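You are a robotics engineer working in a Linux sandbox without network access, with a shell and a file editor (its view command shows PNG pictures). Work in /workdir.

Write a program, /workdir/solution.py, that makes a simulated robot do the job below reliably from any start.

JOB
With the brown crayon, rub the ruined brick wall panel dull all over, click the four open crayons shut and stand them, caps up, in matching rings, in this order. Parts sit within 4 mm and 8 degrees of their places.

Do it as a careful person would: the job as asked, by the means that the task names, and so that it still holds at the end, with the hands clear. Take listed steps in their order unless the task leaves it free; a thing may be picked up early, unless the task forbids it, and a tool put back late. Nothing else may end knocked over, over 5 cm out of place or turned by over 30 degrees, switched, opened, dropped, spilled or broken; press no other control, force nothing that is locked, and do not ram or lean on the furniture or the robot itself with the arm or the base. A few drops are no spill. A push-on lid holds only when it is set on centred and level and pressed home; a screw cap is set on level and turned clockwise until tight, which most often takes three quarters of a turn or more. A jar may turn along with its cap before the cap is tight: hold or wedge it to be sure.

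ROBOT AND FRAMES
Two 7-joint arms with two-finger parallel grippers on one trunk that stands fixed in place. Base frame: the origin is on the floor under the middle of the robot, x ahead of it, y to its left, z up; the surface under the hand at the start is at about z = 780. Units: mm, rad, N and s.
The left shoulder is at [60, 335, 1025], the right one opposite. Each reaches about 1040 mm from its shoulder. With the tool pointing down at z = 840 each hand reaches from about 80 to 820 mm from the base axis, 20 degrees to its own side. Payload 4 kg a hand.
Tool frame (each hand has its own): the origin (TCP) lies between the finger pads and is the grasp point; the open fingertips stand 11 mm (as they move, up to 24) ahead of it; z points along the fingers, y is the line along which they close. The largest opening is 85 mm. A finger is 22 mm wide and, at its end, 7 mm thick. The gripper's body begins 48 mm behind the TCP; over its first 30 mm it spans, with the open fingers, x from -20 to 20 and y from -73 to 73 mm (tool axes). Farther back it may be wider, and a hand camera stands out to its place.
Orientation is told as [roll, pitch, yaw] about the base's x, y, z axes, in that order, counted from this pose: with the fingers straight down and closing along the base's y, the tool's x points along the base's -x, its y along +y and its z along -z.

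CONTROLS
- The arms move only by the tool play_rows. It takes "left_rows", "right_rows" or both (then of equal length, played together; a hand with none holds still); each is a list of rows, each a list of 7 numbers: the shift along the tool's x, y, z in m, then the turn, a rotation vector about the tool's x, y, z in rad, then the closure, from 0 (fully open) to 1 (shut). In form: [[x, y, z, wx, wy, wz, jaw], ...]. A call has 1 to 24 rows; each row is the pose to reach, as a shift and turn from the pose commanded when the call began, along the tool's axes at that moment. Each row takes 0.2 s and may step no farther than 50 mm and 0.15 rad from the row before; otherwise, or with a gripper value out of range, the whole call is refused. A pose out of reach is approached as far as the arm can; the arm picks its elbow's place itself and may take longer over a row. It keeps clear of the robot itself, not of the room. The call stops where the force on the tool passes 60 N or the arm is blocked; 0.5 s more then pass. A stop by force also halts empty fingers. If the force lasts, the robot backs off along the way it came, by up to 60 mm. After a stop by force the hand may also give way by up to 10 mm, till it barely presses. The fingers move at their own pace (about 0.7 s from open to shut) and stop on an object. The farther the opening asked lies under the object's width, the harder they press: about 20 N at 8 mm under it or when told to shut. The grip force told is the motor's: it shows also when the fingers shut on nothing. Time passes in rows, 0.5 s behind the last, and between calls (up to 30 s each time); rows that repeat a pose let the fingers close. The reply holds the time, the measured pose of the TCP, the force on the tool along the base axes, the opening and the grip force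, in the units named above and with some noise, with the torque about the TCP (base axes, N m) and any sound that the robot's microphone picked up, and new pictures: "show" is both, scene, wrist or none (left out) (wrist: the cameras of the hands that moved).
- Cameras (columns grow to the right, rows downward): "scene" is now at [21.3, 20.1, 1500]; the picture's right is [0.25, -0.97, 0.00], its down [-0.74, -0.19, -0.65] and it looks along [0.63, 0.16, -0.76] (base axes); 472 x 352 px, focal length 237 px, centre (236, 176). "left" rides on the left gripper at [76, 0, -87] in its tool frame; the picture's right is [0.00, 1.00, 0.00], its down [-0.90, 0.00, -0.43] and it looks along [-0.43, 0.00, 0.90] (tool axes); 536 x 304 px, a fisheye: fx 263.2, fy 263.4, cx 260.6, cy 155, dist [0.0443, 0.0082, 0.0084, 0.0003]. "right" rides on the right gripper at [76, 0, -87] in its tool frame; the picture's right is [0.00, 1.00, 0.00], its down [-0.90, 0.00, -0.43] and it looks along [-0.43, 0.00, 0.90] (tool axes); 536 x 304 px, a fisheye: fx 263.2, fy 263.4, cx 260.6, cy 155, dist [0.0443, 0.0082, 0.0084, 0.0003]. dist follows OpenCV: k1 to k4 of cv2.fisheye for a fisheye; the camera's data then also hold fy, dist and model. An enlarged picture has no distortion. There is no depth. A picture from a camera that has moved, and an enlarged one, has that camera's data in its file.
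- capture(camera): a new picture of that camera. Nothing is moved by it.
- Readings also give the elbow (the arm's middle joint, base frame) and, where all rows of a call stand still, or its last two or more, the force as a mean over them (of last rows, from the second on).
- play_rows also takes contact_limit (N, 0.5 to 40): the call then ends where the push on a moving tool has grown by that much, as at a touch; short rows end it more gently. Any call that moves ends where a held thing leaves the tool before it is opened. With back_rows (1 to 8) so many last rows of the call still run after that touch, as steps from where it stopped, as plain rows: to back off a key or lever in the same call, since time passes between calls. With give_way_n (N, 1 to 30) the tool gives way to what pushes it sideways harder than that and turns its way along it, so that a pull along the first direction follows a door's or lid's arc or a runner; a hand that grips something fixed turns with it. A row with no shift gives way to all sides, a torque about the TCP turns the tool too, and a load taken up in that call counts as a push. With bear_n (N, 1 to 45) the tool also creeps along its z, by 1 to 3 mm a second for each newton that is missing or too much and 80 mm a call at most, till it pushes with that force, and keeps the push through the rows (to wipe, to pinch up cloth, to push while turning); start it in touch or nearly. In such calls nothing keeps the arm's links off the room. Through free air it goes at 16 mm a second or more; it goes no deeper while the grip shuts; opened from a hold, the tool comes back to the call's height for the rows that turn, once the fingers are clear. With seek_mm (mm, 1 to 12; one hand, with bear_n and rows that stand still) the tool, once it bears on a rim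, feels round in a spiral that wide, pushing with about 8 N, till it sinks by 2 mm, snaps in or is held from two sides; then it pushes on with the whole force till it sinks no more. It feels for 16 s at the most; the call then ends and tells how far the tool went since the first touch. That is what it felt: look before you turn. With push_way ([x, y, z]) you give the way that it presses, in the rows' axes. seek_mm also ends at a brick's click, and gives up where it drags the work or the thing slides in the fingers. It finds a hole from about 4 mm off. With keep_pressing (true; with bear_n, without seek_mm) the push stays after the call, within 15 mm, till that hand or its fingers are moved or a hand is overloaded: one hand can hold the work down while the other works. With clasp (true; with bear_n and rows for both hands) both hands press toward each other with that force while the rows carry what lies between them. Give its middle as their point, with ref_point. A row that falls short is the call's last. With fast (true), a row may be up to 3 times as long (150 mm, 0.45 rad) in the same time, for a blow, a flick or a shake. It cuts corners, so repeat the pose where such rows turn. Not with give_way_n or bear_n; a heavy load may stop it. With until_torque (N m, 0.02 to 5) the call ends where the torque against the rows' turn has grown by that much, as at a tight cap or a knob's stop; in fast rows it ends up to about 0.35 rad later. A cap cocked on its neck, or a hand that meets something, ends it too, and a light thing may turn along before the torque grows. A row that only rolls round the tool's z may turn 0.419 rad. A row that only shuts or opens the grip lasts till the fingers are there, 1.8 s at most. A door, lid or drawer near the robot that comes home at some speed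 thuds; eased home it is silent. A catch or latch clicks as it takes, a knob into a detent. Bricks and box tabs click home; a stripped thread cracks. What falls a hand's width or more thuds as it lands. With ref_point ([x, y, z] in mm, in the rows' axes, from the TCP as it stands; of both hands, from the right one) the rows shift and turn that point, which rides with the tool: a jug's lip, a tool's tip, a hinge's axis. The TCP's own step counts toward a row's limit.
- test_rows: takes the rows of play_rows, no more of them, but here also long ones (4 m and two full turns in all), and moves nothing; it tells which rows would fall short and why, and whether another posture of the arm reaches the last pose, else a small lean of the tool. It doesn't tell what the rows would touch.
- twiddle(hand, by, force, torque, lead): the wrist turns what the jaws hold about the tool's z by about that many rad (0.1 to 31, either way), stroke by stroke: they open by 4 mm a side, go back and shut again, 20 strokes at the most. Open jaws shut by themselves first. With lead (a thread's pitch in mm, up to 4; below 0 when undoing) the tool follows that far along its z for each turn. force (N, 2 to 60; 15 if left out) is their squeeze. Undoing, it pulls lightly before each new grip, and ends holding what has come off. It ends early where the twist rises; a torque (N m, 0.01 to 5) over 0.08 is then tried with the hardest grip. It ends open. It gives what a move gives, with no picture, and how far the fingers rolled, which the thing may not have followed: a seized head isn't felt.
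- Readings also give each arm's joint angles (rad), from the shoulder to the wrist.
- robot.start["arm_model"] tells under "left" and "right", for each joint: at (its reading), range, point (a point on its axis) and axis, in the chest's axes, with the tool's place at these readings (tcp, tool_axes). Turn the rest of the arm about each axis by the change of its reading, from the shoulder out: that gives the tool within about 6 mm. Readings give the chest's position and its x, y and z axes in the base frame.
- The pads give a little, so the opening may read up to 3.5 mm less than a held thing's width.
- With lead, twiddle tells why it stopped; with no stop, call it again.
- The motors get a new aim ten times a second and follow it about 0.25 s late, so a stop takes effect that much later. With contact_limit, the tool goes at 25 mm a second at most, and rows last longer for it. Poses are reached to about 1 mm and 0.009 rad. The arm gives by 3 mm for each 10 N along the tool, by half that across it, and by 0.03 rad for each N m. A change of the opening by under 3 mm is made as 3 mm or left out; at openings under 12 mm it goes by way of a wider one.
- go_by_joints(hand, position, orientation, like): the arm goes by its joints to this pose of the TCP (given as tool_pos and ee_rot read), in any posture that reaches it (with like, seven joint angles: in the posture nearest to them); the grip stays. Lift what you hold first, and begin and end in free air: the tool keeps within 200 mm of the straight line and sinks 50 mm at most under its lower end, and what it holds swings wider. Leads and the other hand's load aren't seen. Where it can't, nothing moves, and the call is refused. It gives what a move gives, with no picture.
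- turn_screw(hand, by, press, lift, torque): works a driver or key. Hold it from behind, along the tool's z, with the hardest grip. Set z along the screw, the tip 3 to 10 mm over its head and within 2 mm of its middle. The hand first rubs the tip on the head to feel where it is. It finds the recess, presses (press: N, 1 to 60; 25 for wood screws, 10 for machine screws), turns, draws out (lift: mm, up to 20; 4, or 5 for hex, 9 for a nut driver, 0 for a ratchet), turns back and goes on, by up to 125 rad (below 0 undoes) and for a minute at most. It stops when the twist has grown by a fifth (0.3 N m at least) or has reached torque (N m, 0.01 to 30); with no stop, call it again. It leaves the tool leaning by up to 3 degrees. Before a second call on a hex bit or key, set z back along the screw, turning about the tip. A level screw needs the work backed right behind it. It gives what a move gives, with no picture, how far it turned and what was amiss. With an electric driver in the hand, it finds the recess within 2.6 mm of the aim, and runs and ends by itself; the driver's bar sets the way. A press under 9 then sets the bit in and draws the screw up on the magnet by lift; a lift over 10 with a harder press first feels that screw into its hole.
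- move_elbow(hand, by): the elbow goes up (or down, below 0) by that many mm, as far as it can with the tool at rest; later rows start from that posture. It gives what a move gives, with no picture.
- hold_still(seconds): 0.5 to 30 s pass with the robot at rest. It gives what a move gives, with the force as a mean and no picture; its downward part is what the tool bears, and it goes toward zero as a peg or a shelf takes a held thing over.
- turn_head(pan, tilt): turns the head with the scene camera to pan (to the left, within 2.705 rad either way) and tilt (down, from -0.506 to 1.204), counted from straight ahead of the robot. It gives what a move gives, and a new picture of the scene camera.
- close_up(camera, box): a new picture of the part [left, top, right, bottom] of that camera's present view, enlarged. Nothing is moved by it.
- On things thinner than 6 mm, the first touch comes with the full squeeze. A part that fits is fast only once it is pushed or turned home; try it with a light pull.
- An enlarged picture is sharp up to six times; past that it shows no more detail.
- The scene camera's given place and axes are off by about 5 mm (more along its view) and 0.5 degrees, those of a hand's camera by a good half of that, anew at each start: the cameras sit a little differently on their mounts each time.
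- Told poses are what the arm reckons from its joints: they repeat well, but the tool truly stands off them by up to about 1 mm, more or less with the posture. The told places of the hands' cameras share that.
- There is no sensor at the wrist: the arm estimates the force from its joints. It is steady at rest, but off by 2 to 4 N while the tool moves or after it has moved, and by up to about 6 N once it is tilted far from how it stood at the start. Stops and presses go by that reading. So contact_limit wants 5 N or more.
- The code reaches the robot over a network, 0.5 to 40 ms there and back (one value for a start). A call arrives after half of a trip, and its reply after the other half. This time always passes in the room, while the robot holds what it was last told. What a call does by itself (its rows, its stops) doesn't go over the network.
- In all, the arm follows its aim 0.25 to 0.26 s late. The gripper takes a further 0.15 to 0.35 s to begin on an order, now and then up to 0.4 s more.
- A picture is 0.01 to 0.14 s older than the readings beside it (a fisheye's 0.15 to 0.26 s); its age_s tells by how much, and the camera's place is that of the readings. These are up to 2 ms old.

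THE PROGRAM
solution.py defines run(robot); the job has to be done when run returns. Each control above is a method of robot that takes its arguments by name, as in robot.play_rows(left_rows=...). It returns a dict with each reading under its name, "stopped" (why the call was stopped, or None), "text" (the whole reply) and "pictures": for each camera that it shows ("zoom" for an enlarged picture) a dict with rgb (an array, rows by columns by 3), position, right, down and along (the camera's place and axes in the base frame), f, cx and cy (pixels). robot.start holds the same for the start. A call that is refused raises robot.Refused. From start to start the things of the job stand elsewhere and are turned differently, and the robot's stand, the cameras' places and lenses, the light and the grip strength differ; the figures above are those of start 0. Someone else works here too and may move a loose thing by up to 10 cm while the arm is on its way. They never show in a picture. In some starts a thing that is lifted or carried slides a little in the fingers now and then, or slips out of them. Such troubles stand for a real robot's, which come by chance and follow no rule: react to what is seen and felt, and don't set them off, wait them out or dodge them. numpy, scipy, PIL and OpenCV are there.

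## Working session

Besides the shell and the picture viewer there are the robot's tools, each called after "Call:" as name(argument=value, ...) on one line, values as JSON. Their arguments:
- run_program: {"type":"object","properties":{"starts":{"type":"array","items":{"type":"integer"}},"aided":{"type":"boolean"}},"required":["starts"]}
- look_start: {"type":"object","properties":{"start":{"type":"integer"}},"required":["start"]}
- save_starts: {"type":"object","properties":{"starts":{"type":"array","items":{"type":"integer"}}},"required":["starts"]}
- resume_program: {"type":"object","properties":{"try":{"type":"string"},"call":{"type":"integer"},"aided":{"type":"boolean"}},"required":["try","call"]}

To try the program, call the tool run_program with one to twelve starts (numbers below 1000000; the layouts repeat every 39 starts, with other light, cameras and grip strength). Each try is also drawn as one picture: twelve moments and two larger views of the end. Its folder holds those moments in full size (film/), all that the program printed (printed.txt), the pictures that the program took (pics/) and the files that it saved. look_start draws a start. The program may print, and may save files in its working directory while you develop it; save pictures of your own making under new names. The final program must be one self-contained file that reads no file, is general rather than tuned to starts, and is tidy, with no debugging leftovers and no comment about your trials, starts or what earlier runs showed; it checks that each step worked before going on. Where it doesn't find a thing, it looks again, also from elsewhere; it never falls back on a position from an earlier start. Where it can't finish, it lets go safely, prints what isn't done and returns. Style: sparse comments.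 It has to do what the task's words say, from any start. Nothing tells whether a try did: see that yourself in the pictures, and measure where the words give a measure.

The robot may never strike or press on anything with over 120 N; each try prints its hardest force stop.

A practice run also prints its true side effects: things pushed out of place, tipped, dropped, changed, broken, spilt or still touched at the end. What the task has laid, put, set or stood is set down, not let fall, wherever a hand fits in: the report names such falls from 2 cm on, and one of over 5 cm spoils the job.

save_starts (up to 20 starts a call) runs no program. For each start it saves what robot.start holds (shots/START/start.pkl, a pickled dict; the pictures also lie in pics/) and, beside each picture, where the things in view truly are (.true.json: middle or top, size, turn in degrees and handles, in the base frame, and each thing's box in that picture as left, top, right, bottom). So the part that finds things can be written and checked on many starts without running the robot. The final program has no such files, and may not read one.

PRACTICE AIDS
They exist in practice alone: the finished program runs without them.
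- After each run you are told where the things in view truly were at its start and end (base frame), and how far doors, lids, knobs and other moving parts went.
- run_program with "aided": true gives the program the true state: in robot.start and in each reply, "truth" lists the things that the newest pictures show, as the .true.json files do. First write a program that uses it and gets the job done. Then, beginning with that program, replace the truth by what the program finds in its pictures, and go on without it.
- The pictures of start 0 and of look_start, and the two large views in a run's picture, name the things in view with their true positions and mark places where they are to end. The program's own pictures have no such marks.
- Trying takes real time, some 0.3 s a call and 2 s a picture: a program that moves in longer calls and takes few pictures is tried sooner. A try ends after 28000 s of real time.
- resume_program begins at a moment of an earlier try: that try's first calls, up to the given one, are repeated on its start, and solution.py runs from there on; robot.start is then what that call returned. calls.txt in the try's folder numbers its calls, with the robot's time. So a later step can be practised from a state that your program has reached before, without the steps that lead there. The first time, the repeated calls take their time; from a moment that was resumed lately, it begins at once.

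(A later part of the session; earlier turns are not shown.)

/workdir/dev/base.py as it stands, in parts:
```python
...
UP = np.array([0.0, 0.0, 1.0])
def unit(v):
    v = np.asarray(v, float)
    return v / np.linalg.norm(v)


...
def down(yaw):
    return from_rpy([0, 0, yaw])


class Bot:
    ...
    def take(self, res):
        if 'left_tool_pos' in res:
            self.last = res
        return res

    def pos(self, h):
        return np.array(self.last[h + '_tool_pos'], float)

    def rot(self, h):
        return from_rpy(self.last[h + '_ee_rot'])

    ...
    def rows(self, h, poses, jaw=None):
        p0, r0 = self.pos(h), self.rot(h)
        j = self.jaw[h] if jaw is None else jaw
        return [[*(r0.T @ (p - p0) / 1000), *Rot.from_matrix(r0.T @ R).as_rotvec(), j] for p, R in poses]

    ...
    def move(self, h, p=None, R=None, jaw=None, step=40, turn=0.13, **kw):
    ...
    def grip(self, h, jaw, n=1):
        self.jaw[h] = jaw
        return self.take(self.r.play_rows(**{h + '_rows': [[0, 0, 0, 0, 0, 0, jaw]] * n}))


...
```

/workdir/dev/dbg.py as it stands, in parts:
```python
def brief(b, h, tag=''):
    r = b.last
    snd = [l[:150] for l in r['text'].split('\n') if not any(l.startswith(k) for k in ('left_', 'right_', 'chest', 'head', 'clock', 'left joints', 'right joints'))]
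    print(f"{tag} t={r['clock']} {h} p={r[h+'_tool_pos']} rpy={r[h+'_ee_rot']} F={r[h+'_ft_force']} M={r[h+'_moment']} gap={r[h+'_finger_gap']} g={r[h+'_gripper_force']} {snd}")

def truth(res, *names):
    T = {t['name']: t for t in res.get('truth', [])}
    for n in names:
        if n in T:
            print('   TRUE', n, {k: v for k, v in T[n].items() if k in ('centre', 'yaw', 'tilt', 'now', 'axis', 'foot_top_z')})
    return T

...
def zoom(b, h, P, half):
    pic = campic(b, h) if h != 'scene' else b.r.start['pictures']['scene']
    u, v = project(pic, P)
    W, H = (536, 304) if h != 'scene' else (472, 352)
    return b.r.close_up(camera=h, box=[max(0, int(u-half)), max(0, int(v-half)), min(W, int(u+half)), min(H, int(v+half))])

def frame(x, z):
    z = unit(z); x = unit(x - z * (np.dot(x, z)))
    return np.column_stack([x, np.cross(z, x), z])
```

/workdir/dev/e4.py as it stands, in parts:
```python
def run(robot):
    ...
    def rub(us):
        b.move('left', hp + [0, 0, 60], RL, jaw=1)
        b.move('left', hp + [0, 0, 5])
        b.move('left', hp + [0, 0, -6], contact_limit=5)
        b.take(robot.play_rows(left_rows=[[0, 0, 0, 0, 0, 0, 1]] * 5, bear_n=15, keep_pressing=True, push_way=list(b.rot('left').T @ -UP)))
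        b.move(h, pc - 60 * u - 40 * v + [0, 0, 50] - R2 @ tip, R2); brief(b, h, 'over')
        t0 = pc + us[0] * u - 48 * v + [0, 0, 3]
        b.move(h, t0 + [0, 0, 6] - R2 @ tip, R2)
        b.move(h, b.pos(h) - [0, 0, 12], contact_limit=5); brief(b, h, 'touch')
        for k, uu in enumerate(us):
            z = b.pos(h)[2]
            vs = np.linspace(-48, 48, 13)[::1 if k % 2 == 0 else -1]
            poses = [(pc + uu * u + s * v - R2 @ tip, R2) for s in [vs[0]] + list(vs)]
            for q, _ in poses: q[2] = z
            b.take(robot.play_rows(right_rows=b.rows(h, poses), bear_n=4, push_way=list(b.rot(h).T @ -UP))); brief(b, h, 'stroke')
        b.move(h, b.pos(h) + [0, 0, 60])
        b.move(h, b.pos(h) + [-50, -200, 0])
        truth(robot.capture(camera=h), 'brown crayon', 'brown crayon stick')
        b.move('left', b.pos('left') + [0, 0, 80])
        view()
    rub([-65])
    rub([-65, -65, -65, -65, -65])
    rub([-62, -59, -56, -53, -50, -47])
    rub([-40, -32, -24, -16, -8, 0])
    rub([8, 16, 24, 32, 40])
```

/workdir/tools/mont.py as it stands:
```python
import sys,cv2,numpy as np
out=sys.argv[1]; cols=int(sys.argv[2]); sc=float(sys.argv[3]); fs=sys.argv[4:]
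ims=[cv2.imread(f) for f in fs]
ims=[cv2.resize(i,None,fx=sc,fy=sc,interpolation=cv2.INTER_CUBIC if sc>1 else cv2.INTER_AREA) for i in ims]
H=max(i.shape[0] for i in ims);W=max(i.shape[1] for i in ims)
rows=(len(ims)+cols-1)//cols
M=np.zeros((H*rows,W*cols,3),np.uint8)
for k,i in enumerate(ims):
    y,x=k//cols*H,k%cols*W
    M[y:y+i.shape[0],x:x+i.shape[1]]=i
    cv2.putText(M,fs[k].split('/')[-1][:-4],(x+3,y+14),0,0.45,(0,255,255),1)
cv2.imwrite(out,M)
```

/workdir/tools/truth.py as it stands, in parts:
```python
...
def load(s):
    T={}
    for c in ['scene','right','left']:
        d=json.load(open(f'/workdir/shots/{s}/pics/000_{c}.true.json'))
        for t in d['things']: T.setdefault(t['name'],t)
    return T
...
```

Call:
run_program(starts=[0], aided=true)

```text
start 0: the program crashed; ended at 49 s after 35 calls; force stops 0; side effects: brick panel is still touched; crayon brown is still touched; picture: runs/007_start0/film.png
truly, at the start (base frame, mm): brown crayon middle [530.0, -4.0, 794.0], turned -128.0 degrees; ruined brick wall panel middle [664.0, 55.0, 790.0], turned -104.0 degrees; crayon stand middle [660.0, 295.0, 810.0], turned -90.0 degrees; red crayon middle [555.0, 265.0, 794.0], turned 0.0 degrees; green crayon middle [500.0, 265.0, 794.0], turned 0.0 degrees; yellow crayon middle [775.0, -70.0, 794.0], turned 0.0 degrees; red crayon cap middle [630.0, 190.0, 794.0], turned 90.0 degrees; brown crayon cap middle [630.0, -90.0, 806.0], turned -90.0 degrees; green crayon cap middle [515.0, 140.0, 794.0], turned 90.0 degrees; yellow crayon cap middle [700.0, -60.0, 794.0], turned 90.0 degrees; brown crayon twist knob middle [497.0, -44.0, 794.0], turned to 1260.0 degrees (shut 0.0, open 1260.0); wet paste panel middle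 [520.0, -225.0, 782.0], turned -96.0 degrees; green crayon stick middle [500.0, 226.0, 794.0], slid to 14.0 (shut 0.0, open 28.0); green crayon twist knob middle [500.0, 317.0, 794.0], turned to 630.0 degrees (shut 0.0, open 1260.0); red crayon stick middle [555.0, 226.0, 794.0], slid to 14.0 (shut 0.0, open 28.0); red crayon twist knob middle [555.0, 317.0, 794.0], turned to 630.0 degrees (shut 0.0, open 1260.0)
truly, at the end (base frame, mm): brown crayon middle [607.0, -10.0, 948.0], turned 69.0 degrees; ruined brick wall panel middle [664.0, 55.0, 790.0], turned -104.0 degrees; crayon stand middle [660.0, 295.0, 810.0], turned -90.0 degrees; red crayon middle [555.0, 265.0, 794.0], turned 0.0 degrees; green crayon middle [500.0, 265.0, 794.0], turned 0.0 degrees; yellow crayon middle [775.0, -70.0, 794.0], turned 0.0 degrees; red crayon cap middle [630.0, 190.0, 794.0], turned 90.0 degrees; brown crayon cap middle [630.0, -90.0, 806.0], turned -90.0 degrees; green crayon cap middle [515.0, 140.0, 794.0], turned 90.0 degrees; yellow crayon cap middle [700.0, -60.0, 794.0], turned 90.0 degrees; brown crayon stick middle [603.0, -11.0, 895.0], slid to 28.0 (shut 0.0, open 28.0); glass craft mat middle [645.0, 100.0, 783.0], turned -90.0 degrees; brown crayon twist knob middle [611.0, -9.0, 1000.0], turned to 1260.0 degrees (shut 0.0, open 1260.0); practice brick panel middle [778.0, 120.0, 788.0], turned -93.0 degrees; weathered brick panel middle [765.0, 260.0, 788.0], turned -86.0 degrees; red crayon stick middle [555.0, 226.0, 794.0], slid to 14.0 (shut 0.0, open 28.0)
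truly, parts that move: brown crayon twist knob turns from 0 (shut) to 1260 (open) degrees: 1260 at the start, 1260 to 1260 on the way, 1260 at the end; green crayon stick slides from 0 (shut) to 28 (open) mm: 14 at the start, 14 to 14 on the way, 14 at the end; green crayon twist knob turns from 0 (shut) to 1260 (open) degrees: 630 at the start, 630 to 630 on the way, 630 at the end; red crayon stick slides from 0 (shut) to 28 (open) mm: 14 at the start, 14 to 14 on the way, 14 at the end; red crayon twist knob turns from 0 (shut) to 1260 (open) degrees: 630 at the start, 630 to 630 on the way, 630 at the end; brown crayon stick slides from 0 (shut) to 28 (open) mm: 28 at the start, 28 to 28 on the way, 28 at the end; yellow crayon twist knob turns from 0 (shut) to 1260 (open) degrees: 630 at the start, 630 to 630 on the way, 630 at the end; yellow crayon stick slides from 0 (shut) to 28 (open) mm: 14 at the start, 14 to 14 on the way, 14 at the end
w': -97.0, 'tilt': 90, 'foot_top_z': [867.0, 881.0]}
over t=27.6 right p=[602.2, -11.5, 898.5] rpy=[0.11, -0.928, 1.11] F=[-0.4, 0.7, 0.2] M=[-0.04, -0.25, 0.06] gap=14.5 g=20.2 ['right hand out of reach, approached as far as the arm can: row 20 (row 20: joint 7 at its end (1 is at the shoulder); short by 5.0 mm and 0.14 rad)']
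touch t=29.3 right p=[601.6, -11.0, 885.6] rpy=[0.112, -0.929, 1.108] F=[-1.0, 1.1, 2.7] M=[-0.39, -0.14, 0.1] gap=14.5 g=19.9 []
stroke t=30.1 right p=[601.3, -11.1, 885.8] rpy=[0.11, -0.928, 1.11] F=[-1.3, 1.2, 2.5] M=[-0.36, -0.17, 0.08] gap=14.5 g=19.6 ['right hand out of reach, approached as far as the arm can: row 1 (row 1: joint 7 at its end (1 is at the shoulder); short by 6.0 mm and 0.14 rad)']
   TRUE brown crayon {'centre': [606.0, -9.0, 956.0], 'yaw': 69.0, 'tilt': 175, 'foot_top_z': [913.0, 1000.0]}
   TRUE brown crayon stick {'centre': [602.0, -10.0, 903.0], 'axis': [-0.08, -0.02, -1.0], 'now': 28.0}
   TRUE ruined brick wall panel {'centre': [664.0, 55.0, 790.0], 'yaw': -104.0, 'tilt': 0, 'foot_top_z': [786.0, 793.0]}
over t=47.2 right p=[597.9, -28.6, 944.2] rpy=[0.11, -0.929, 1.11] F=[-0.9, 2.4, -1.3] M=[-0.23, -0.35, 0.14] gap=14.5 g=20.2 ['right hand out of reach, approached as far as the arm can: row 1 (row 1: joint 7 at its end (1 is at the shoulder); short by 26.0 mm and 0.07 rad)']
touch t=48.8 right p=[598.3, -29.5, 936.3] rpy=[0.108, -0.928, 1.103] F=[-1.5, 1.3, 1.3] M=[-0.31, -0.27, 0.0] gap=14.5 g=20.2 ['right hand out of reach, approached as far as the arm can: row 1 (row 1: joint 7 at its end (1 is at the shoulder); short by 4.0 mm and 0.0 rad)']
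Traceback (most recent call last):
  File "solution.py", line 177, in run
    rub([-65, -65, -65, -65, -65])
    ~~~^^^^^^^^^^^^^^^^^^^^^^^^^^^
  File "solution.py", line 170, in rub
    b.take(robot.play_rows(right_rows=b.rows(h, poses), bear_n=4, push_way=list(b.rot(h).T @ -UP))); brief(b, h, 'stroke')
           ~~~~~~~~~~~~~~~^^^^^^^^^^^^^^^^^^^^^^^^^^^^^^^^^^^^^^^^^^^^^^^^^^^^^^^^^^^^^^^^^^^^^^^^
Refused: row 1 steps farther than a row can; nothing moved
```

```bash
cd /workdir; python3 - <<'E'
s=open('dev/e4.py').read()
s=s.replace("out = u\n","out = unit([0.94, 0.34, 0])\n")
s=s.replace("t0 = pc + us[0] * u - 48 * v","t0 = pc + us[0] * v - 68 * u")
s=s.replace("np.linspace(-48, 48, 13)","np.linspace(-68, 30, 13)")
s=s.replace("pc + uu * u + s * v","pc + uu * v + s * u")
s=s[:s.index("    rub([-65])")]+"""    rub([-45])
    rub([-45, -45, -45, -45, -45])
    rub([-42, -39, -36, -33, -30, -27])
    rub([-20, -12, -4, 4, 12, 20])
    rub([28, 36, 44, 50])
"""
open('dev/e4.py','w').write(s)
E
cat dev/base.py dev/dbg.py dev/e4.py > solution.py
```

```text
(no output)
```

Call:
run_program(starts=[0], aided=true)

```text
start 0: the program ran to its end; ended at 192 s after 108 calls; force stops 0; side effects: crayon brown is still touched; picture: runs/008_start0/film.png
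truly, at the start (base frame, mm): brown crayon middle [530.0, -4.0, 794.0], turned -128.0 degrees; ruined brick wall panel middle [664.0, 55.0, 790.0], turned -104.0 degrees; crayon stand middle [660.0, 295.0, 810.0], turned -90.0 degrees; red crayon middle [555.0, 265.0, 794.0], turned 0.0 degrees; green crayon middle [500.0, 265.0, 794.0], turned 0.0 degrees; yellow crayon middle [775.0, -70.0, 794.0], turned 0.0 degrees; red crayon cap middle [630.0, 190.0, 794.0], turned 90.0 degrees; brown crayon cap middle [630.0, -90.0, 806.0], turned -90.0 degrees; green crayon cap middle [515.0, 140.0, 794.0], turned 90.0 degrees; yellow crayon cap middle [700.0, -60.0, 794.0], turned 90.0 degrees; brown crayon twist knob middle [497.0, -44.0, 794.0], turned to 1260.0 degrees (shut 0.0, open 1260.0); wet paste panel middle [520.0, -225.0, 782.0], turned -96.0 degrees; green crayon stick middle [500.0, 226.0, 794.0], slid to 14.0 (shut 0.0, open 28.0); green crayon twist knob middle [500.0, 317.0, 794.0], turned to 630.0 degrees (shut 0.0, open 1260.0); red crayon stick middle [555.0, 226.0, 794.0], slid to 14.0 (shut 0.0, open 28.0); red crayon twist knob middle [555.0, 317.0, 794.0], turned to 630.0 degrees (shut 0.0, open 1260.0)
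truly, at the end (base frame, mm): brown crayon middle [647.0, -223.0, 915.0], turned 20.0 degrees; ruined brick wall panel middle [603.0, 45.0, 790.0], turned -103.0 degrees; crayon stand middle [660.0, 295.0, 810.0], turned -90.0 degrees; red crayon middle [555.0, 265.0, 794.0], turned 0.0 degrees; green crayon middle [500.0, 265.0, 794.0], turned 0.0 degrees; yellow crayon middle [775.0, -70.0, 794.0], turned 0.0 degrees; red crayon cap middle [630.0, 190.0, 794.0], turned 90.0 degrees; brown crayon cap middle [630.0, -90.0, 806.0], turned -90.0 degrees; green crayon cap middle [515.0, 140.0, 794.0], turned 90.0 degrees; yellow crayon cap middle [700.0, -60.0, 794.0], turned 90.0 degrees; brown crayon stick middle [646.0, -223.0, 862.0], slid to 28.0 (shut 0.0, open 28.0); brown crayon twist knob middle [647.0, -223.0, 967.0], turned to 1259.9 degrees (shut 0.0, open 1260.0); powdered panel middle [700.0, -230.0, 782.0], turned -82.0 degrees; red crayon stick middle [555.0, 226.0, 794.0], slid to 14.0 (shut 0.0, open 28.0); wet paste panel middle [520.0, -225.0, 782.0], turned -96.0 degrees; red crayon twist knob middle [555.0, 317.0, 794.0], turned to 630.0 degrees (shut 0.0, open 1260.0)
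truly, parts that move: brown crayon twist knob turns from 0 (shut) to 1260 (open) degrees: 1260 at the start, 1259.9 to 1260 on the way, 1259.9 at the end; green crayon stick slides from 0 (shut) to 28 (open) mm: 14 at the start, 14 to 14 on the way, 14 at the end; green crayon twist knob turns from 0 (shut) to 1260 (open) degrees: 630 at the start, 630 to 630 on the way, 630 at the end; red crayon stick slides from 0 (shut) to 28 (open) mm: 14 at the start, 14 to 14 on the way, 14 at the end; red crayon twist knob turns from 0 (shut) to 1260 (open) degrees: 630 at the start, 630 to 630 on the way, 630 at the end; brown crayon stick slides from 0 (shut) to 28 (open) mm: 28 at the start, 28 to 28 on the way, 28 at the end; yellow crayon twist knob turns from 0 (shut) to 1260 (open) degrees: 630 at the start, 630 to 630 on the way, 630 at the end; yellow crayon stick slides from 0 (shut) to 28 (open) mm: 14 at the start, 14 to 14 on the way, 14 at the end
, -13.0, 850.1] rpy=[0.009, -0.97, 0.342] F=[-2.0, 2.4, 2.4] M=[-0.14, 0.06, -0.12] gap=14.5 g=19.9 ["stopped in row 1 (right hand): the force on the tool changed by as much as was asked; the commanded pose now lies on the row's line, as far along as t"]
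stroke t=132.7 right p=[633.2, 81.8, 850.3] rpy=[-0.007, -0.953, 0.353] F=[-1.2, -1.9, 4.9] M=[0.1, 0.0, 0.06] gap=14.5 g=20.0 []
stroke t=136.0 right p=[618.3, -15.0, 850.5] rpy=[0.009, -0.962, 0.34] F=[-1.4, 0.4, 2.5] M=[0.1, 0.33, 0.15] gap=14.5 g=19.8 []
stroke t=139.3 right p=[648.8, 77.4, 850.3] rpy=[-0.011, -0.964, 0.354] F=[-1.9, -2.2, 6.0] M=[-0.02, 0.18, 0.09] gap=14.5 g=19.9 []
stroke t=142.6 right p=[633.3, -18.3, 844.0] rpy=[0.009, -0.96, 0.341] F=[-0.3, 2.6, 3.7] M=[0.03, 0.16, -0.15] gap=14.5 g=20.3 []
stroke t=145.9 right p=[664.1, 74.0, 844.3] rpy=[0.005, -0.957, 0.344] F=[-0.4, -0.9, 2.9] M=[0.26, -0.03, 0.19] gap=14.5 g=20.0 []
stroke t=149.2 right p=[648.4, -23.2, 844.1] rpy=[-0.009, -0.957, 0.355] F=[0.7, -0.4, 0.8] M=[0.23, 0.04, 0.2] gap=14.5 g=19.8 []
   TRUE brown crayon {'centre': [616.0, -215.0, 917.0], 'yaw': 20.0, 'tilt': 179, 'foot_top_z': [874.0, 960.0]}
   TRUE brown crayon stick {'centre': [616.0, -216.0, 864.0], 'axis': [-0.01, -0.01, -1.0], 'now': 28.0}
   TRUE ruined brick wall panel {'centre': [603.0, 45.0, 790.0], 'yaw': -103.0, 'tilt': 0, 'foot_top_z': [786.0, 793.0]}
over t=167.0 right p=[592.6, -0.0, 896.4] rpy=[0.005, -0.96, 0.342] F=[-2.6, -0.4, -0.7] M=[0.26, -0.19, 0.05] gap=14.5 g=19.8 []
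touch t=169.2 right p=[655.8, -25.6, 844.1] rpy=[-0.007, -0.96, 0.355] F=[-0.7, 0.4, 3.1] M=[0.02, 0.18, 0.22] gap=14.5 g=19.4 []
stroke t=172.5 right p=[680.0, 70.4, 844.0] rpy=[0.005, -0.962, 0.345] F=[0.2, -1.4, 4.1] M=[0.08, 0.03, 0.11] gap=14.5 g=20.0 []
stroke t=175.8 right p=[664.3, -26.9, 844.1] rpy=[-0.005, -0.96, 0.346] F=[-0.6, 2.6, 2.6] M=[-0.03, 0.19, -0.25] gap=14.5 g=19.9 []
stroke t=179.1 right p=[694.9, 66.8, 844.3] rpy=[0.003, -0.96, 0.347] F=[-1.4, 1.2, 2.8] M=[0.04, -0.03, -0.2] gap=14.5 g=19.4 []
stroke t=182.4 right p=[678.0, -30.4, 844.2] rpy=[0.004, -0.961, 0.346] F=[0.6, 3.6, 3.4] M=[-0.26, 0.21, -0.32] gap=14.5 g=19.9 []
   TRUE brown crayon {'centre': [646.0, -223.0, 916.0], 'yaw': 20.0, 'tilt': 179, 'foot_top_z': [873.0, 959.0]}
   TRUE brown crayon stick {'centre': [645.0, -223.0, 863.0], 'axis': [-0.01, 0.0, -1.0], 'now': 28.0}
   TRUE ruined brick wall panel {'centre': [603.0, 45.0, 790.0], 'yaw': -103.0, 'tilt': 0, 'foot_top_z': [786.0, 793.0]}
```

```bash
cd /workdir; grep -E "ruined|touch|over" runs/008_start0/printed.txt | cut -c1-110; python3 tools/mont.py view/m.png 3 0.9 runs/008_start0/pics/*zoom.png
```

```text
   TRUE ruined brick wall panel {'centre': [664.0, 55.0, 790.0], 'yaw': -104.0, 'tilt': 0, 'foot_top_z': [786.
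over t=26.4 right p=[592.1, -0.5, 896.4] rpy=[0.004, -0.961, 0.349] F=[-4.4, 2.4, 0.9] M=[-0.06, -0.23, -0.39]
touch t=28.7 right p=[585.8, -7.2, 849.0] rpy=[-0.01, -0.967, 0.359] F=[-1.4, -0.8, 1.1] M=[0.19, 0.01, 0.2] g
   TRUE ruined brick wall panel {'centre': [604.0, 45.0, 790.0], 'yaw': -104.0, 'tilt': 0, 'foot_top_z': [786.
over t=50.0 right p=[591.9, -0.3, 896.1] rpy=[-0.005, -0.955, 0.349] F=[-2.1, 0.0, 0.2] M=[0.15, -0.2, 0.1] ga
touch t=52.1 right p=[585.4, -6.9, 849.2] rpy=[0.009, -0.96, 0.347] F=[-1.6, 0.3, 2.9] M=[-0.07, 0.14, 0.02] g
   TRUE ruined brick wall panel {'centre': [604.0, 45.0, 790.0], 'yaw': -104.0, 'tilt': 0, 'foot_top_z': [786.
over t=85.9 right p=[592.3, -0.3, 895.6] rpy=[-0.002, -0.955, 0.346] F=[-1.8, 0.6, 3.8] M=[-0.09, 0.32, -0.11]
touch t=88.1 right p=[588.1, -7.6, 849.1] rpy=[-0.004, -0.969, 0.356] F=[-1.3, -0.1, 2.9] M=[0.0, 0.38, 0.11] 
   TRUE ruined brick wall panel {'centre': [604.0, 45.0, 790.0], 'yaw': -104.0, 'tilt': 0, 'foot_top_z': [786.
over t=127.3 right p=[592.8, -0.4, 895.9] rpy=[-0.005, -0.956, 0.349] F=[-1.1, 0.6, 1.4] M=[0.03, 0.18, -0.12]
touch t=129.4 right p=[609.4, -13.0, 850.1] rpy=[0.009, -0.97, 0.342] F=[-2.0, 2.4, 2.4] M=[-0.14, 0.06, -0.12
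   TRUE ruined brick wall panel {'centre': [603.0, 45.0, 790.0], 'yaw': -103.0, 'tilt': 0, 'foot_top_z': [786.
over t=167.0 right p=[592.6, -0.0, 896.4] rpy=[0.005, -0.96, 0.342] F=[-2.6, -0.4, -0.7] M=[0.26, -0.19, 0.05]
touch t=169.2 right p=[655.8, -25.6, 844.1] rpy=[-0.007, -0.96, 0.355] F=[-0.7, 0.4, 3.1] M=[0.02, 0.18, 0.22]
   TRUE ruined brick wall panel {'centre': [603.0, 45.0, 790.0], 'yaw': -103.0, 'tilt': 0, 'foot_top_z': [786.
```

View /workdir/view/m.png

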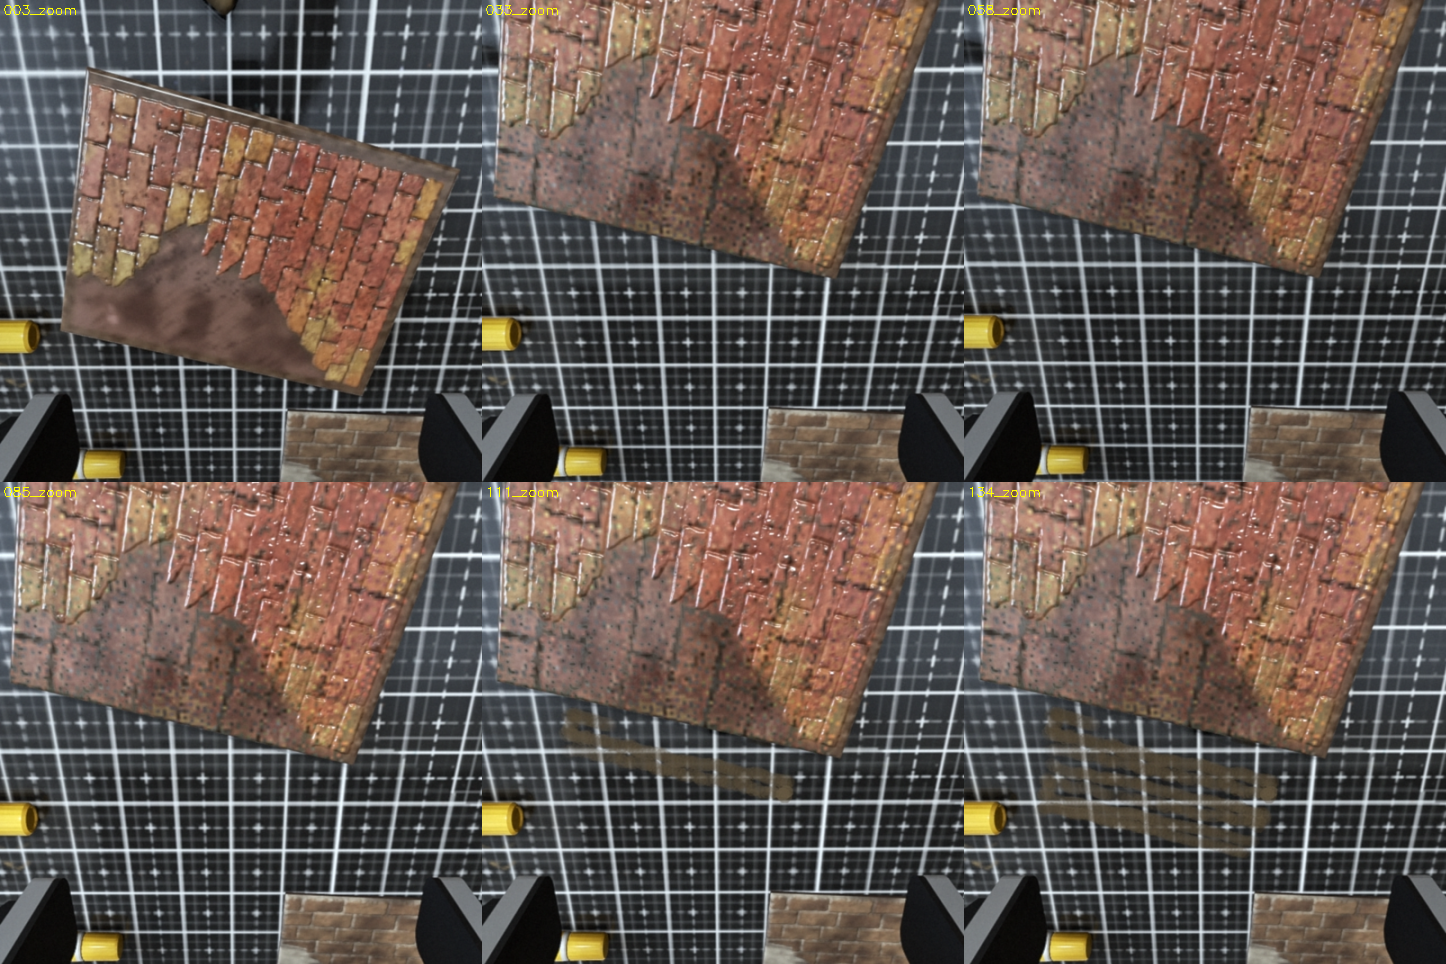

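```bash
cd /workdir; cat > tools/util.py <<'E'
import json,cv2,numpy as np,sys
sys.path.insert(0,'/workdir/dev')
def loadpic(f):
    d=json.load(open(f[:-4]+'.json'))
    d={k:(np.array(v) if isinstance(v,list) else v) for k,v in d.items()}
    d['rgb']=cv2.imread(f)[:,:,::-1].copy()
    return d
def save(f,rgb): cv2.imwrite(f,np.clip(rgb,0,255).astype(np.uint8)[:,:,::-1])
E
cat > tools/t1.py <<'E'
from util import *
from base import *
import glob
fs=sorted(glob.glob('/workdir/runs/008_start0/pics/*zoom.png'))[1:]
ims=[loadpic(f)['rgb'].astype(np.float32) for f in fs]
ref=ims[0]; out=[]
m=np.zeros(ref.shape[:2],np.uint8); m[5:230,30:400]=1
for im in ims[1:]:
    W=np.eye(3,dtype=np.float32)
    _,W=cv2.findTransformECC(ref.mean(2),im.mean(2),W,cv2.MOTION_HOMOGRAPHY,(3,200,1e-6),m,5)
    w=cv2.warpPerspective(im,W,ref.shape[1::-1],flags=cv2.INTER_CUBIC|cv2.WARP_INVERSE_MAP)
    out.append(128+6*cv2.GaussianBlur(w-ref,(0,0),2)[:330])
save('/workdir/view/m.png',np.vstack([np.hstack(out[:2]),np.hstack(out[2:])]))
E
cd tools; python3 t1.py
```

```text
(no output)
```

View /workdir/view/m.png

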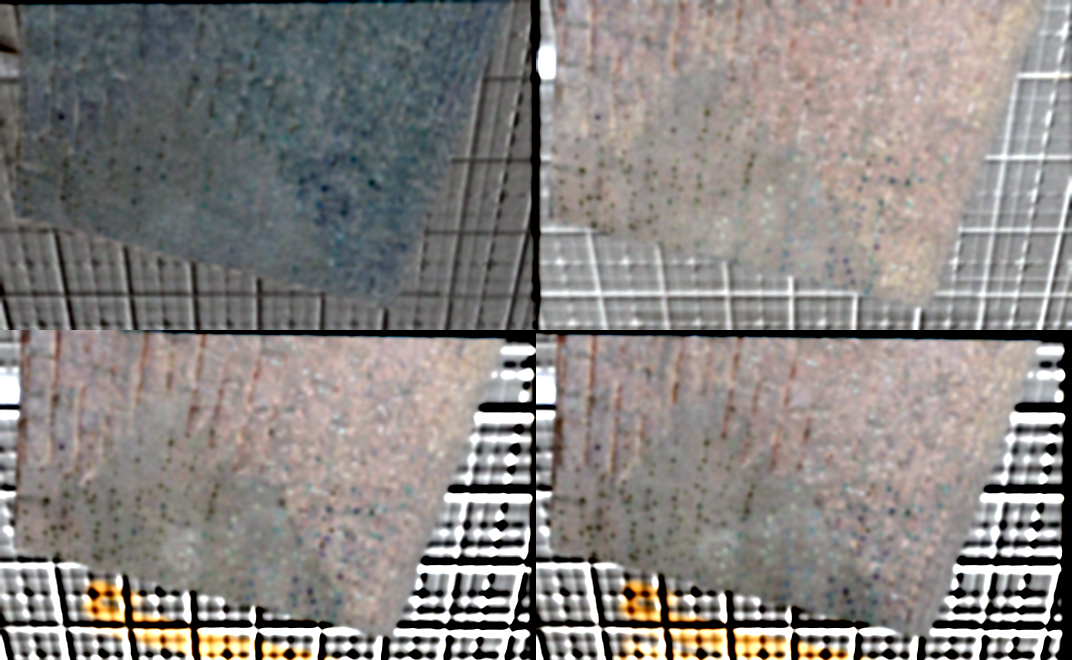

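```bash
cd /workdir; cat > dev/e5.py <<'E'
def run(robot):
    b = Bot(robot)
    T = {t['name']: t for t in robot.start['truth']}
    h = 'right'
    c = np.array(T['brown crayon']['centre']); d = unit([0.63, 0.78, 0])
    al = math.radians(35)
    R = frame(d, math.sin(al) * d - math.cos(al) * UP)
    g = c + 18 * d
    corner = np.array([-11, 0, 23.5])
    p = g - R @ corner; p[2] += -7.5 + 1.0
    b.move(h, p + [0, 0, 80], down(-1.1), jaw=0.6)
    b.move(h, p + [0, 0, 20], R)
    b.move(h, p)
    b.grip(h, 1); brief(b, h, 'grip')
    b.move(h, b.pos(h) + [0, 0, 80])
    T2 = truth(robot.capture(camera=h), 'brown crayon', 'ruined brick wall panel')
    c2 = np.array(T2['brown crayon']['centre'])
    loc = b.rot(h).T @ (c2 - b.pos(h)); ax = b.rot(h).T @ d
    tip = loc + 70.5 * ax
    be = math.radians(55)
    out = unit([0.94, 0.34, 0])
    R2 = frame(-UP, math.sin(be) * out - math.cos(be) * UP)
    RL0 = down(0)
    b.move(h, b.pos(h) + [0, -150, 50], down(-1.1))
    S = {}
    def locate(res):
        t = truth(res, 'ruined brick wall panel')['ruined brick wall panel']
        ya = math.radians(t['yaw'] + 180)
        S['c'] = np.array(t['centre']); S['u'] = np.array([math.cos(ya), math.sin(ya), 0]); S['v'] = np.cross(S['u'], UP)
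    locate(robot.start)
    def view():
        pc = S['c']
        b.move('left', pc + [30, 0, 90], down(0), jaw=0)
        b.move('left', pc + [30, 0, 90], down(0), jaw=0)
        locate(zoom(b, 'left', pc, 120))
        zoom(b, 'left', pc - 30 * S['u'], 50)
        b.move('left', pc + [-50, 200, 150], down(0))
    view()
    def rub(us, F):
        pc, u, v = S['c'], S['u'], S['v']
        RL = frame(UP, -0.6 * u + 0.2 * v - 0.77 * UP)
        hp = pc + 66 * u + [0, 0, 3] - RL @ [-11, 0, 24]
        b.move('left', hp + [0, 0, 60], RL, jaw=1)
        b.move('left', hp + [0, 0, 5])
        b.move('left', hp + [0, 0, -6], contact_limit=5)
        b.take(robot.play_rows(left_rows=[[0, 0, 0, 0, 0, 0, 1]] * 5, bear_n=15, keep_pressing=True, push_way=list(b.rot('left').T @ -UP)))
        b.move(h, pc - 60 * u - 40 * v + [0, 0, 50] - R2 @ tip, R2)
        t0 = pc + us[0] * v - 66 * u + [0, 0, 3]
        b.move(h, t0 + [0, 0, 6] - R2 @ tip, R2)
        b.move(h, b.pos(h) - [0, 0, 12], contact_limit=5); brief(b, h, 'touch')
        for k, uu in enumerate(us):
            z = b.pos(h)[2]
            vs = np.linspace(-66, 20, 10)[::1 if k % 2 == 0 else -1]
            poses = [(pc + uu * v + s * u - R2 @ tip, R2) for s in [vs[0]] + list(vs)]
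            for q, _ in poses: q[2] = z
            b.take(robot.play_rows(right_rows=b.rows(h, poses), bear_n=F, push_way=list(b.rot(h).T @ -UP)))
        brief(b, h, 'stroke')
        b.move(h, b.pos(h) + [0, 0, 60])
        b.move(h, b.pos(h) + [-50, -200, 0])
        b.move('left', b.pos('left') + [0, 0, 80])
        view()
    rub([-30], 4)
    rub([-20, -17, -14, -11, -8, -5, -2, 1, 4, 7], 7)
    rub([-20, -17, -14, -11, -8, -5, -2, 1, 4, 7] + [7, 4, 1, -2, -5, -8, -11, -14, -17, -20] * 1 + [-20, -17, -14, -11, -8, -5, -2, 1, 4, 7], 7)
E
cat dev/base.py dev/dbg.py dev/e5.py > solution.py
```

```text
(no output)
```

Call:
run_program(starts=[1], aided=true)

```text
start 1: the program ran to its end; ended at 199 s after 98 calls; force stops 1, the hardest at 60 N; side effects: crayon brown is still touched; picture: runs/009_start1/film.png
truly, at the start (base frame, mm): brown crayon middle [530.0, -54.0, 794.0], turned -128.0 degrees; ruined brick wall panel middle [664.0, 5.0, 790.0], turned -104.0 degrees; crayon stand middle [660.0, 245.0, 810.0], turned -90.0 degrees; red crayon middle [555.0, 215.0, 794.0], turned 0.0 degrees; green crayon middle [500.0, 215.0, 794.0], turned 0.0 degrees; yellow crayon middle [775.0, -120.0, 794.0], turned 0.0 degrees; red crayon cap middle [630.0, 140.0, 794.0], turned 90.0 degrees; brown crayon cap middle [630.0, -140.0, 806.0], turned -90.0 degrees; green crayon cap middle [515.0, 90.0, 794.0], turned 90.0 degrees; yellow crayon cap middle [700.0, -110.0, 794.0], turned 90.0 degrees; green crayon stick middle [500.0, 176.0, 794.0], slid to 14.0 (shut 0.0, open 28.0); red crayon stick middle [555.0, 176.0, 794.0], slid to 14.0 (shut 0.0, open 28.0); green crayon twist knob middle [500.0, 267.0, 794.0], turned to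 630.0 degrees (shut 0.0, open 1260.0); red crayon twist knob middle [555.0, 267.0, 794.0], turned to 630.0 degrees (shut 0.0, open 1260.0); brown crayon stick middle [563.0, -12.0, 794.0], slid to 28.0 (shut 0.0, open 28.0); brown crayon twist knob middle [497.0, -94.0, 794.0], turned to 1260.0 degrees (shut 0.0, open 1260.0)
truly, at the end (base frame, mm): brown crayon middle [570.0, -209.0, 865.0], turned 35.0 degrees; ruined brick wall panel middle [637.0, 113.0, 790.0], turned -113.0 degrees; crayon stand middle [661.0, 248.0, 810.0], turned -93.0 degrees; red crayon middle [555.0, 215.0, 794.0], turned 0.0 degrees; green crayon middle [500.0, 215.0, 794.0], turned 0.0 degrees; yellow crayon middle [775.0, -120.0, 794.0], turned 0.0 degrees; red crayon cap middle [723.0, 160.0, 794.0], turned 2.0 degrees; brown crayon cap middle [630.0, -140.0, 806.0], turned -90.0 degrees; green crayon cap middle [515.0, 90.0, 794.0], turned 90.0 degrees; yellow crayon cap middle [700.0, -110.0, 794.0], turned 90.0 degrees; brown crayon stick middle [523.0, -226.0, 850.0], slid to 27.2 (shut 0.0, open 28.0); brown crayon twist knob middle [617.0, -193.0, 880.0], turned to 1224.4 degrees (shut 0.0, open 1260.0); wet paste panel middle [520.0, -275.0, 782.0], turned -96.0 degrees; red crayon stick middle [555.0, 176.0, 794.0], slid to 14.0 (shut 0.0, open 28.0); red crayon twist knob middle [555.0, 267.0, 794.0], turned to 630.0 degrees (shut 0.0, open 1260.0); green crayon stick middle [500.0, 176.0, 794.0], slid to 14.0 (shut 0.0, open 28.0)
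truly, parts that move: green crayon stick slides from 0 (shut) to 28 (open) mm: 14 at the start, 14 to 14 on the way, 14 at the end; red crayon stick slides from 0 (shut) to 28 (open) mm: 14 at the start, 14 to 14 on the way, 14 at the end; green crayon twist knob turns from 0 (shut) to 1260 (open) degrees: 630 at the start, 630 to 630 on the way, 630 at the end; red crayon twist knob turns from 0 (shut) to 1260 (open) degrees: 630 at the start, 630 to 630 on the way, 630 at the end; brown crayon stick slides from 0 (shut) to 28 (open) mm: 28 at the start, 27.2 to 28 on the way, 27.2 at the end; brown crayon twist knob turns from 0 (shut) to 1260 (open) degrees: 1260 at the start, 1224.4 to 1260 on the way, 1224.4 at the end; yellow crayon twist knob turns from 0 (shut) to 1260 (open) degrees: 630 at the start, 630 to 630 on the way, 630 at the end; yellow crayon stick slides from 0 (shut) to 28 (open) mm: 14 at the start, 14 to 14 on the way, 14 at the end
grip t=7.1 right p=[537.8, -43.3, 812.7] rpy=[0.004, 0.616, -2.248] F=[0.4, -1.6, 0.0] M=[0.22, 0.21, 0.09] gap=14.4 g=38.6 []
   TRUE brown crayon {'centre': [531.0, -54.0, 874.0], 'yaw': 143.0, 'tilt': 90, 'foot_top_z': [867.0, 881.0]}
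   TRUE ruined brick wall panel {'centre': [664.0, 5.0, 790.0], 'yaw': -104.0, 'tilt': 0, 'foot_top_z': [786.0, 793.0]}
   TRUE ruined brick wall panel {'centre': [664.0, 5.0, 790.0], 'yaw': -104.0, 'tilt': 0, 'foot_top_z': [786.0, 793.0]}
   TRUE ruined brick wall panel {'centre': [664.0, 5.0, 790.0], 'yaw': -104.0, 'tilt': 0, 'foot_top_z': [786.0, 793.0]}
touch t=31.0 right p=[601.6, -59.1, 849.1] rpy=[0.0, -0.963, 0.351] F=[0.6, -0.8, 0.0] M=[0.05, 0.19, 0.08] gap=14.4 g=39.0 ["stopped in row 1 (right hand): the force on the tool changed by as much as was asked; the commanded pose now lies on the row's line, as far along as t"]
stroke t=33.8 right p=[623.5, 23.4, 849.0] rpy=[-0.01, -0.969, 0.349] F=[-0.9, -4.9, 5.0] M=[0.33, -0.13, 0.2] gap=14.4 g=38.9 []
   TRUE ruined brick wall panel {'centre': [664.0, 5.0, 790.0], 'yaw': -104.0, 'tilt': 0, 'foot_top_z': [786.0, 793.0]}
touch t=58.8 right p=[609.4, -60.5, 849.3] rpy=[0.007, -0.96, 0.34] F=[-0.2, -1.8, -0.6] M=[0.06, 0.0, 0.1] gap=14.4 g=38.4 ["stopped in row 1 (right hand): the force on the tool changed by as much as was asked; the commanded pose now lies on the row's line, as far along as t"]
stroke t=86.1 right p=[637.1, -63.6, 842.1] rpy=[0.009, -0.967, 0.346] F=[-0.5, 3.4, 8.1] M=[0.15, 0.11, -0.21] gap=14.4 g=38.6 []
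   TRUE ruined brick wall panel {'centre': [602.0, 19.0, 790.0], 'yaw': -105.0, 'tilt': 0, 'foot_top_z': [786.0, 793.0]}
touch t=107.0 right p=[547.5, -46.4, 848.4] rpy=[0.002, -0.965, 0.349] F=[0.2, -0.6, 0.8] M=[0.06, 0.21, -0.01] gap=14.4 g=38.6 ["stopped in row 1 (right hand): the force on the tool changed by as much as was asked; the commanded pose now lies on the row's line, as far along as t"]
stroke t=188.9 right p=[575.7, -49.5, 809.2] rpy=[0.002, -0.956, 0.349] F=[1.5, 2.0, 3.0] M=[0.05, 0.29, -0.05] gap=14.4 g=39.2 ['stops so far: 1, the hardest at 60 N']
   TRUE ruined brick wall panel {'centre': [637.0, 113.0, 790.0], 'yaw': -113.0, 'tilt': 0, 'foot_top_z': [786.0, 793.0]}
```

```bash
cd /workdir; ls runs/009_start1/film runs/008_start0/film | tr '\n' ' '; python3 - <<'E'
import cv2,glob,numpy as np
fs=sorted(glob.glob('runs/009_start1/film/*.png'))[:8]
ims=[cv2.imread(f) for f in fs]; print(ims[0].shape)
H,W=ims[0].shape[:2]
ims=[cv2.resize(i[int(H*.3):int(H*.75),int(W*.3):int(W*.75)],(360,270),interpolation=cv2.INTER_CUBIC) for i in ims]
for i,f in zip(ims,fs): cv2.putText(i,f.split('/')[-1],(3,14),0,0.5,(0,255,255),1)
cv2.imwrite('view/m.png',np.vstack([np.hstack(ims[:4]),np.hstack(ims[4:])]))
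E
python3 tools/mont.py view/m2.png 3 1 $(ls runs/009_start1/pics/*zoom.png | sed -n '2p;4p;6p;5p;7p;8p')
```

```text
runs/008_start0/film: 00_0s.png 01_16s.png 02_26s.png 03_45s.png 04_59s.png 05_78s.png 06_91s.png 07_111s.png 08_126s.png 09_150s.png 10_167s.png 11_192s.png  runs/009_start1/film: 00_0s.png 01_17s.png 02_29s.png 03_50s.png 04_67s.png 05_78s.png 06_94s.png 07_105s.png 08_129s.png 09_154s.png 10_173s.png 11_199s.png (400, 640, 3)
```

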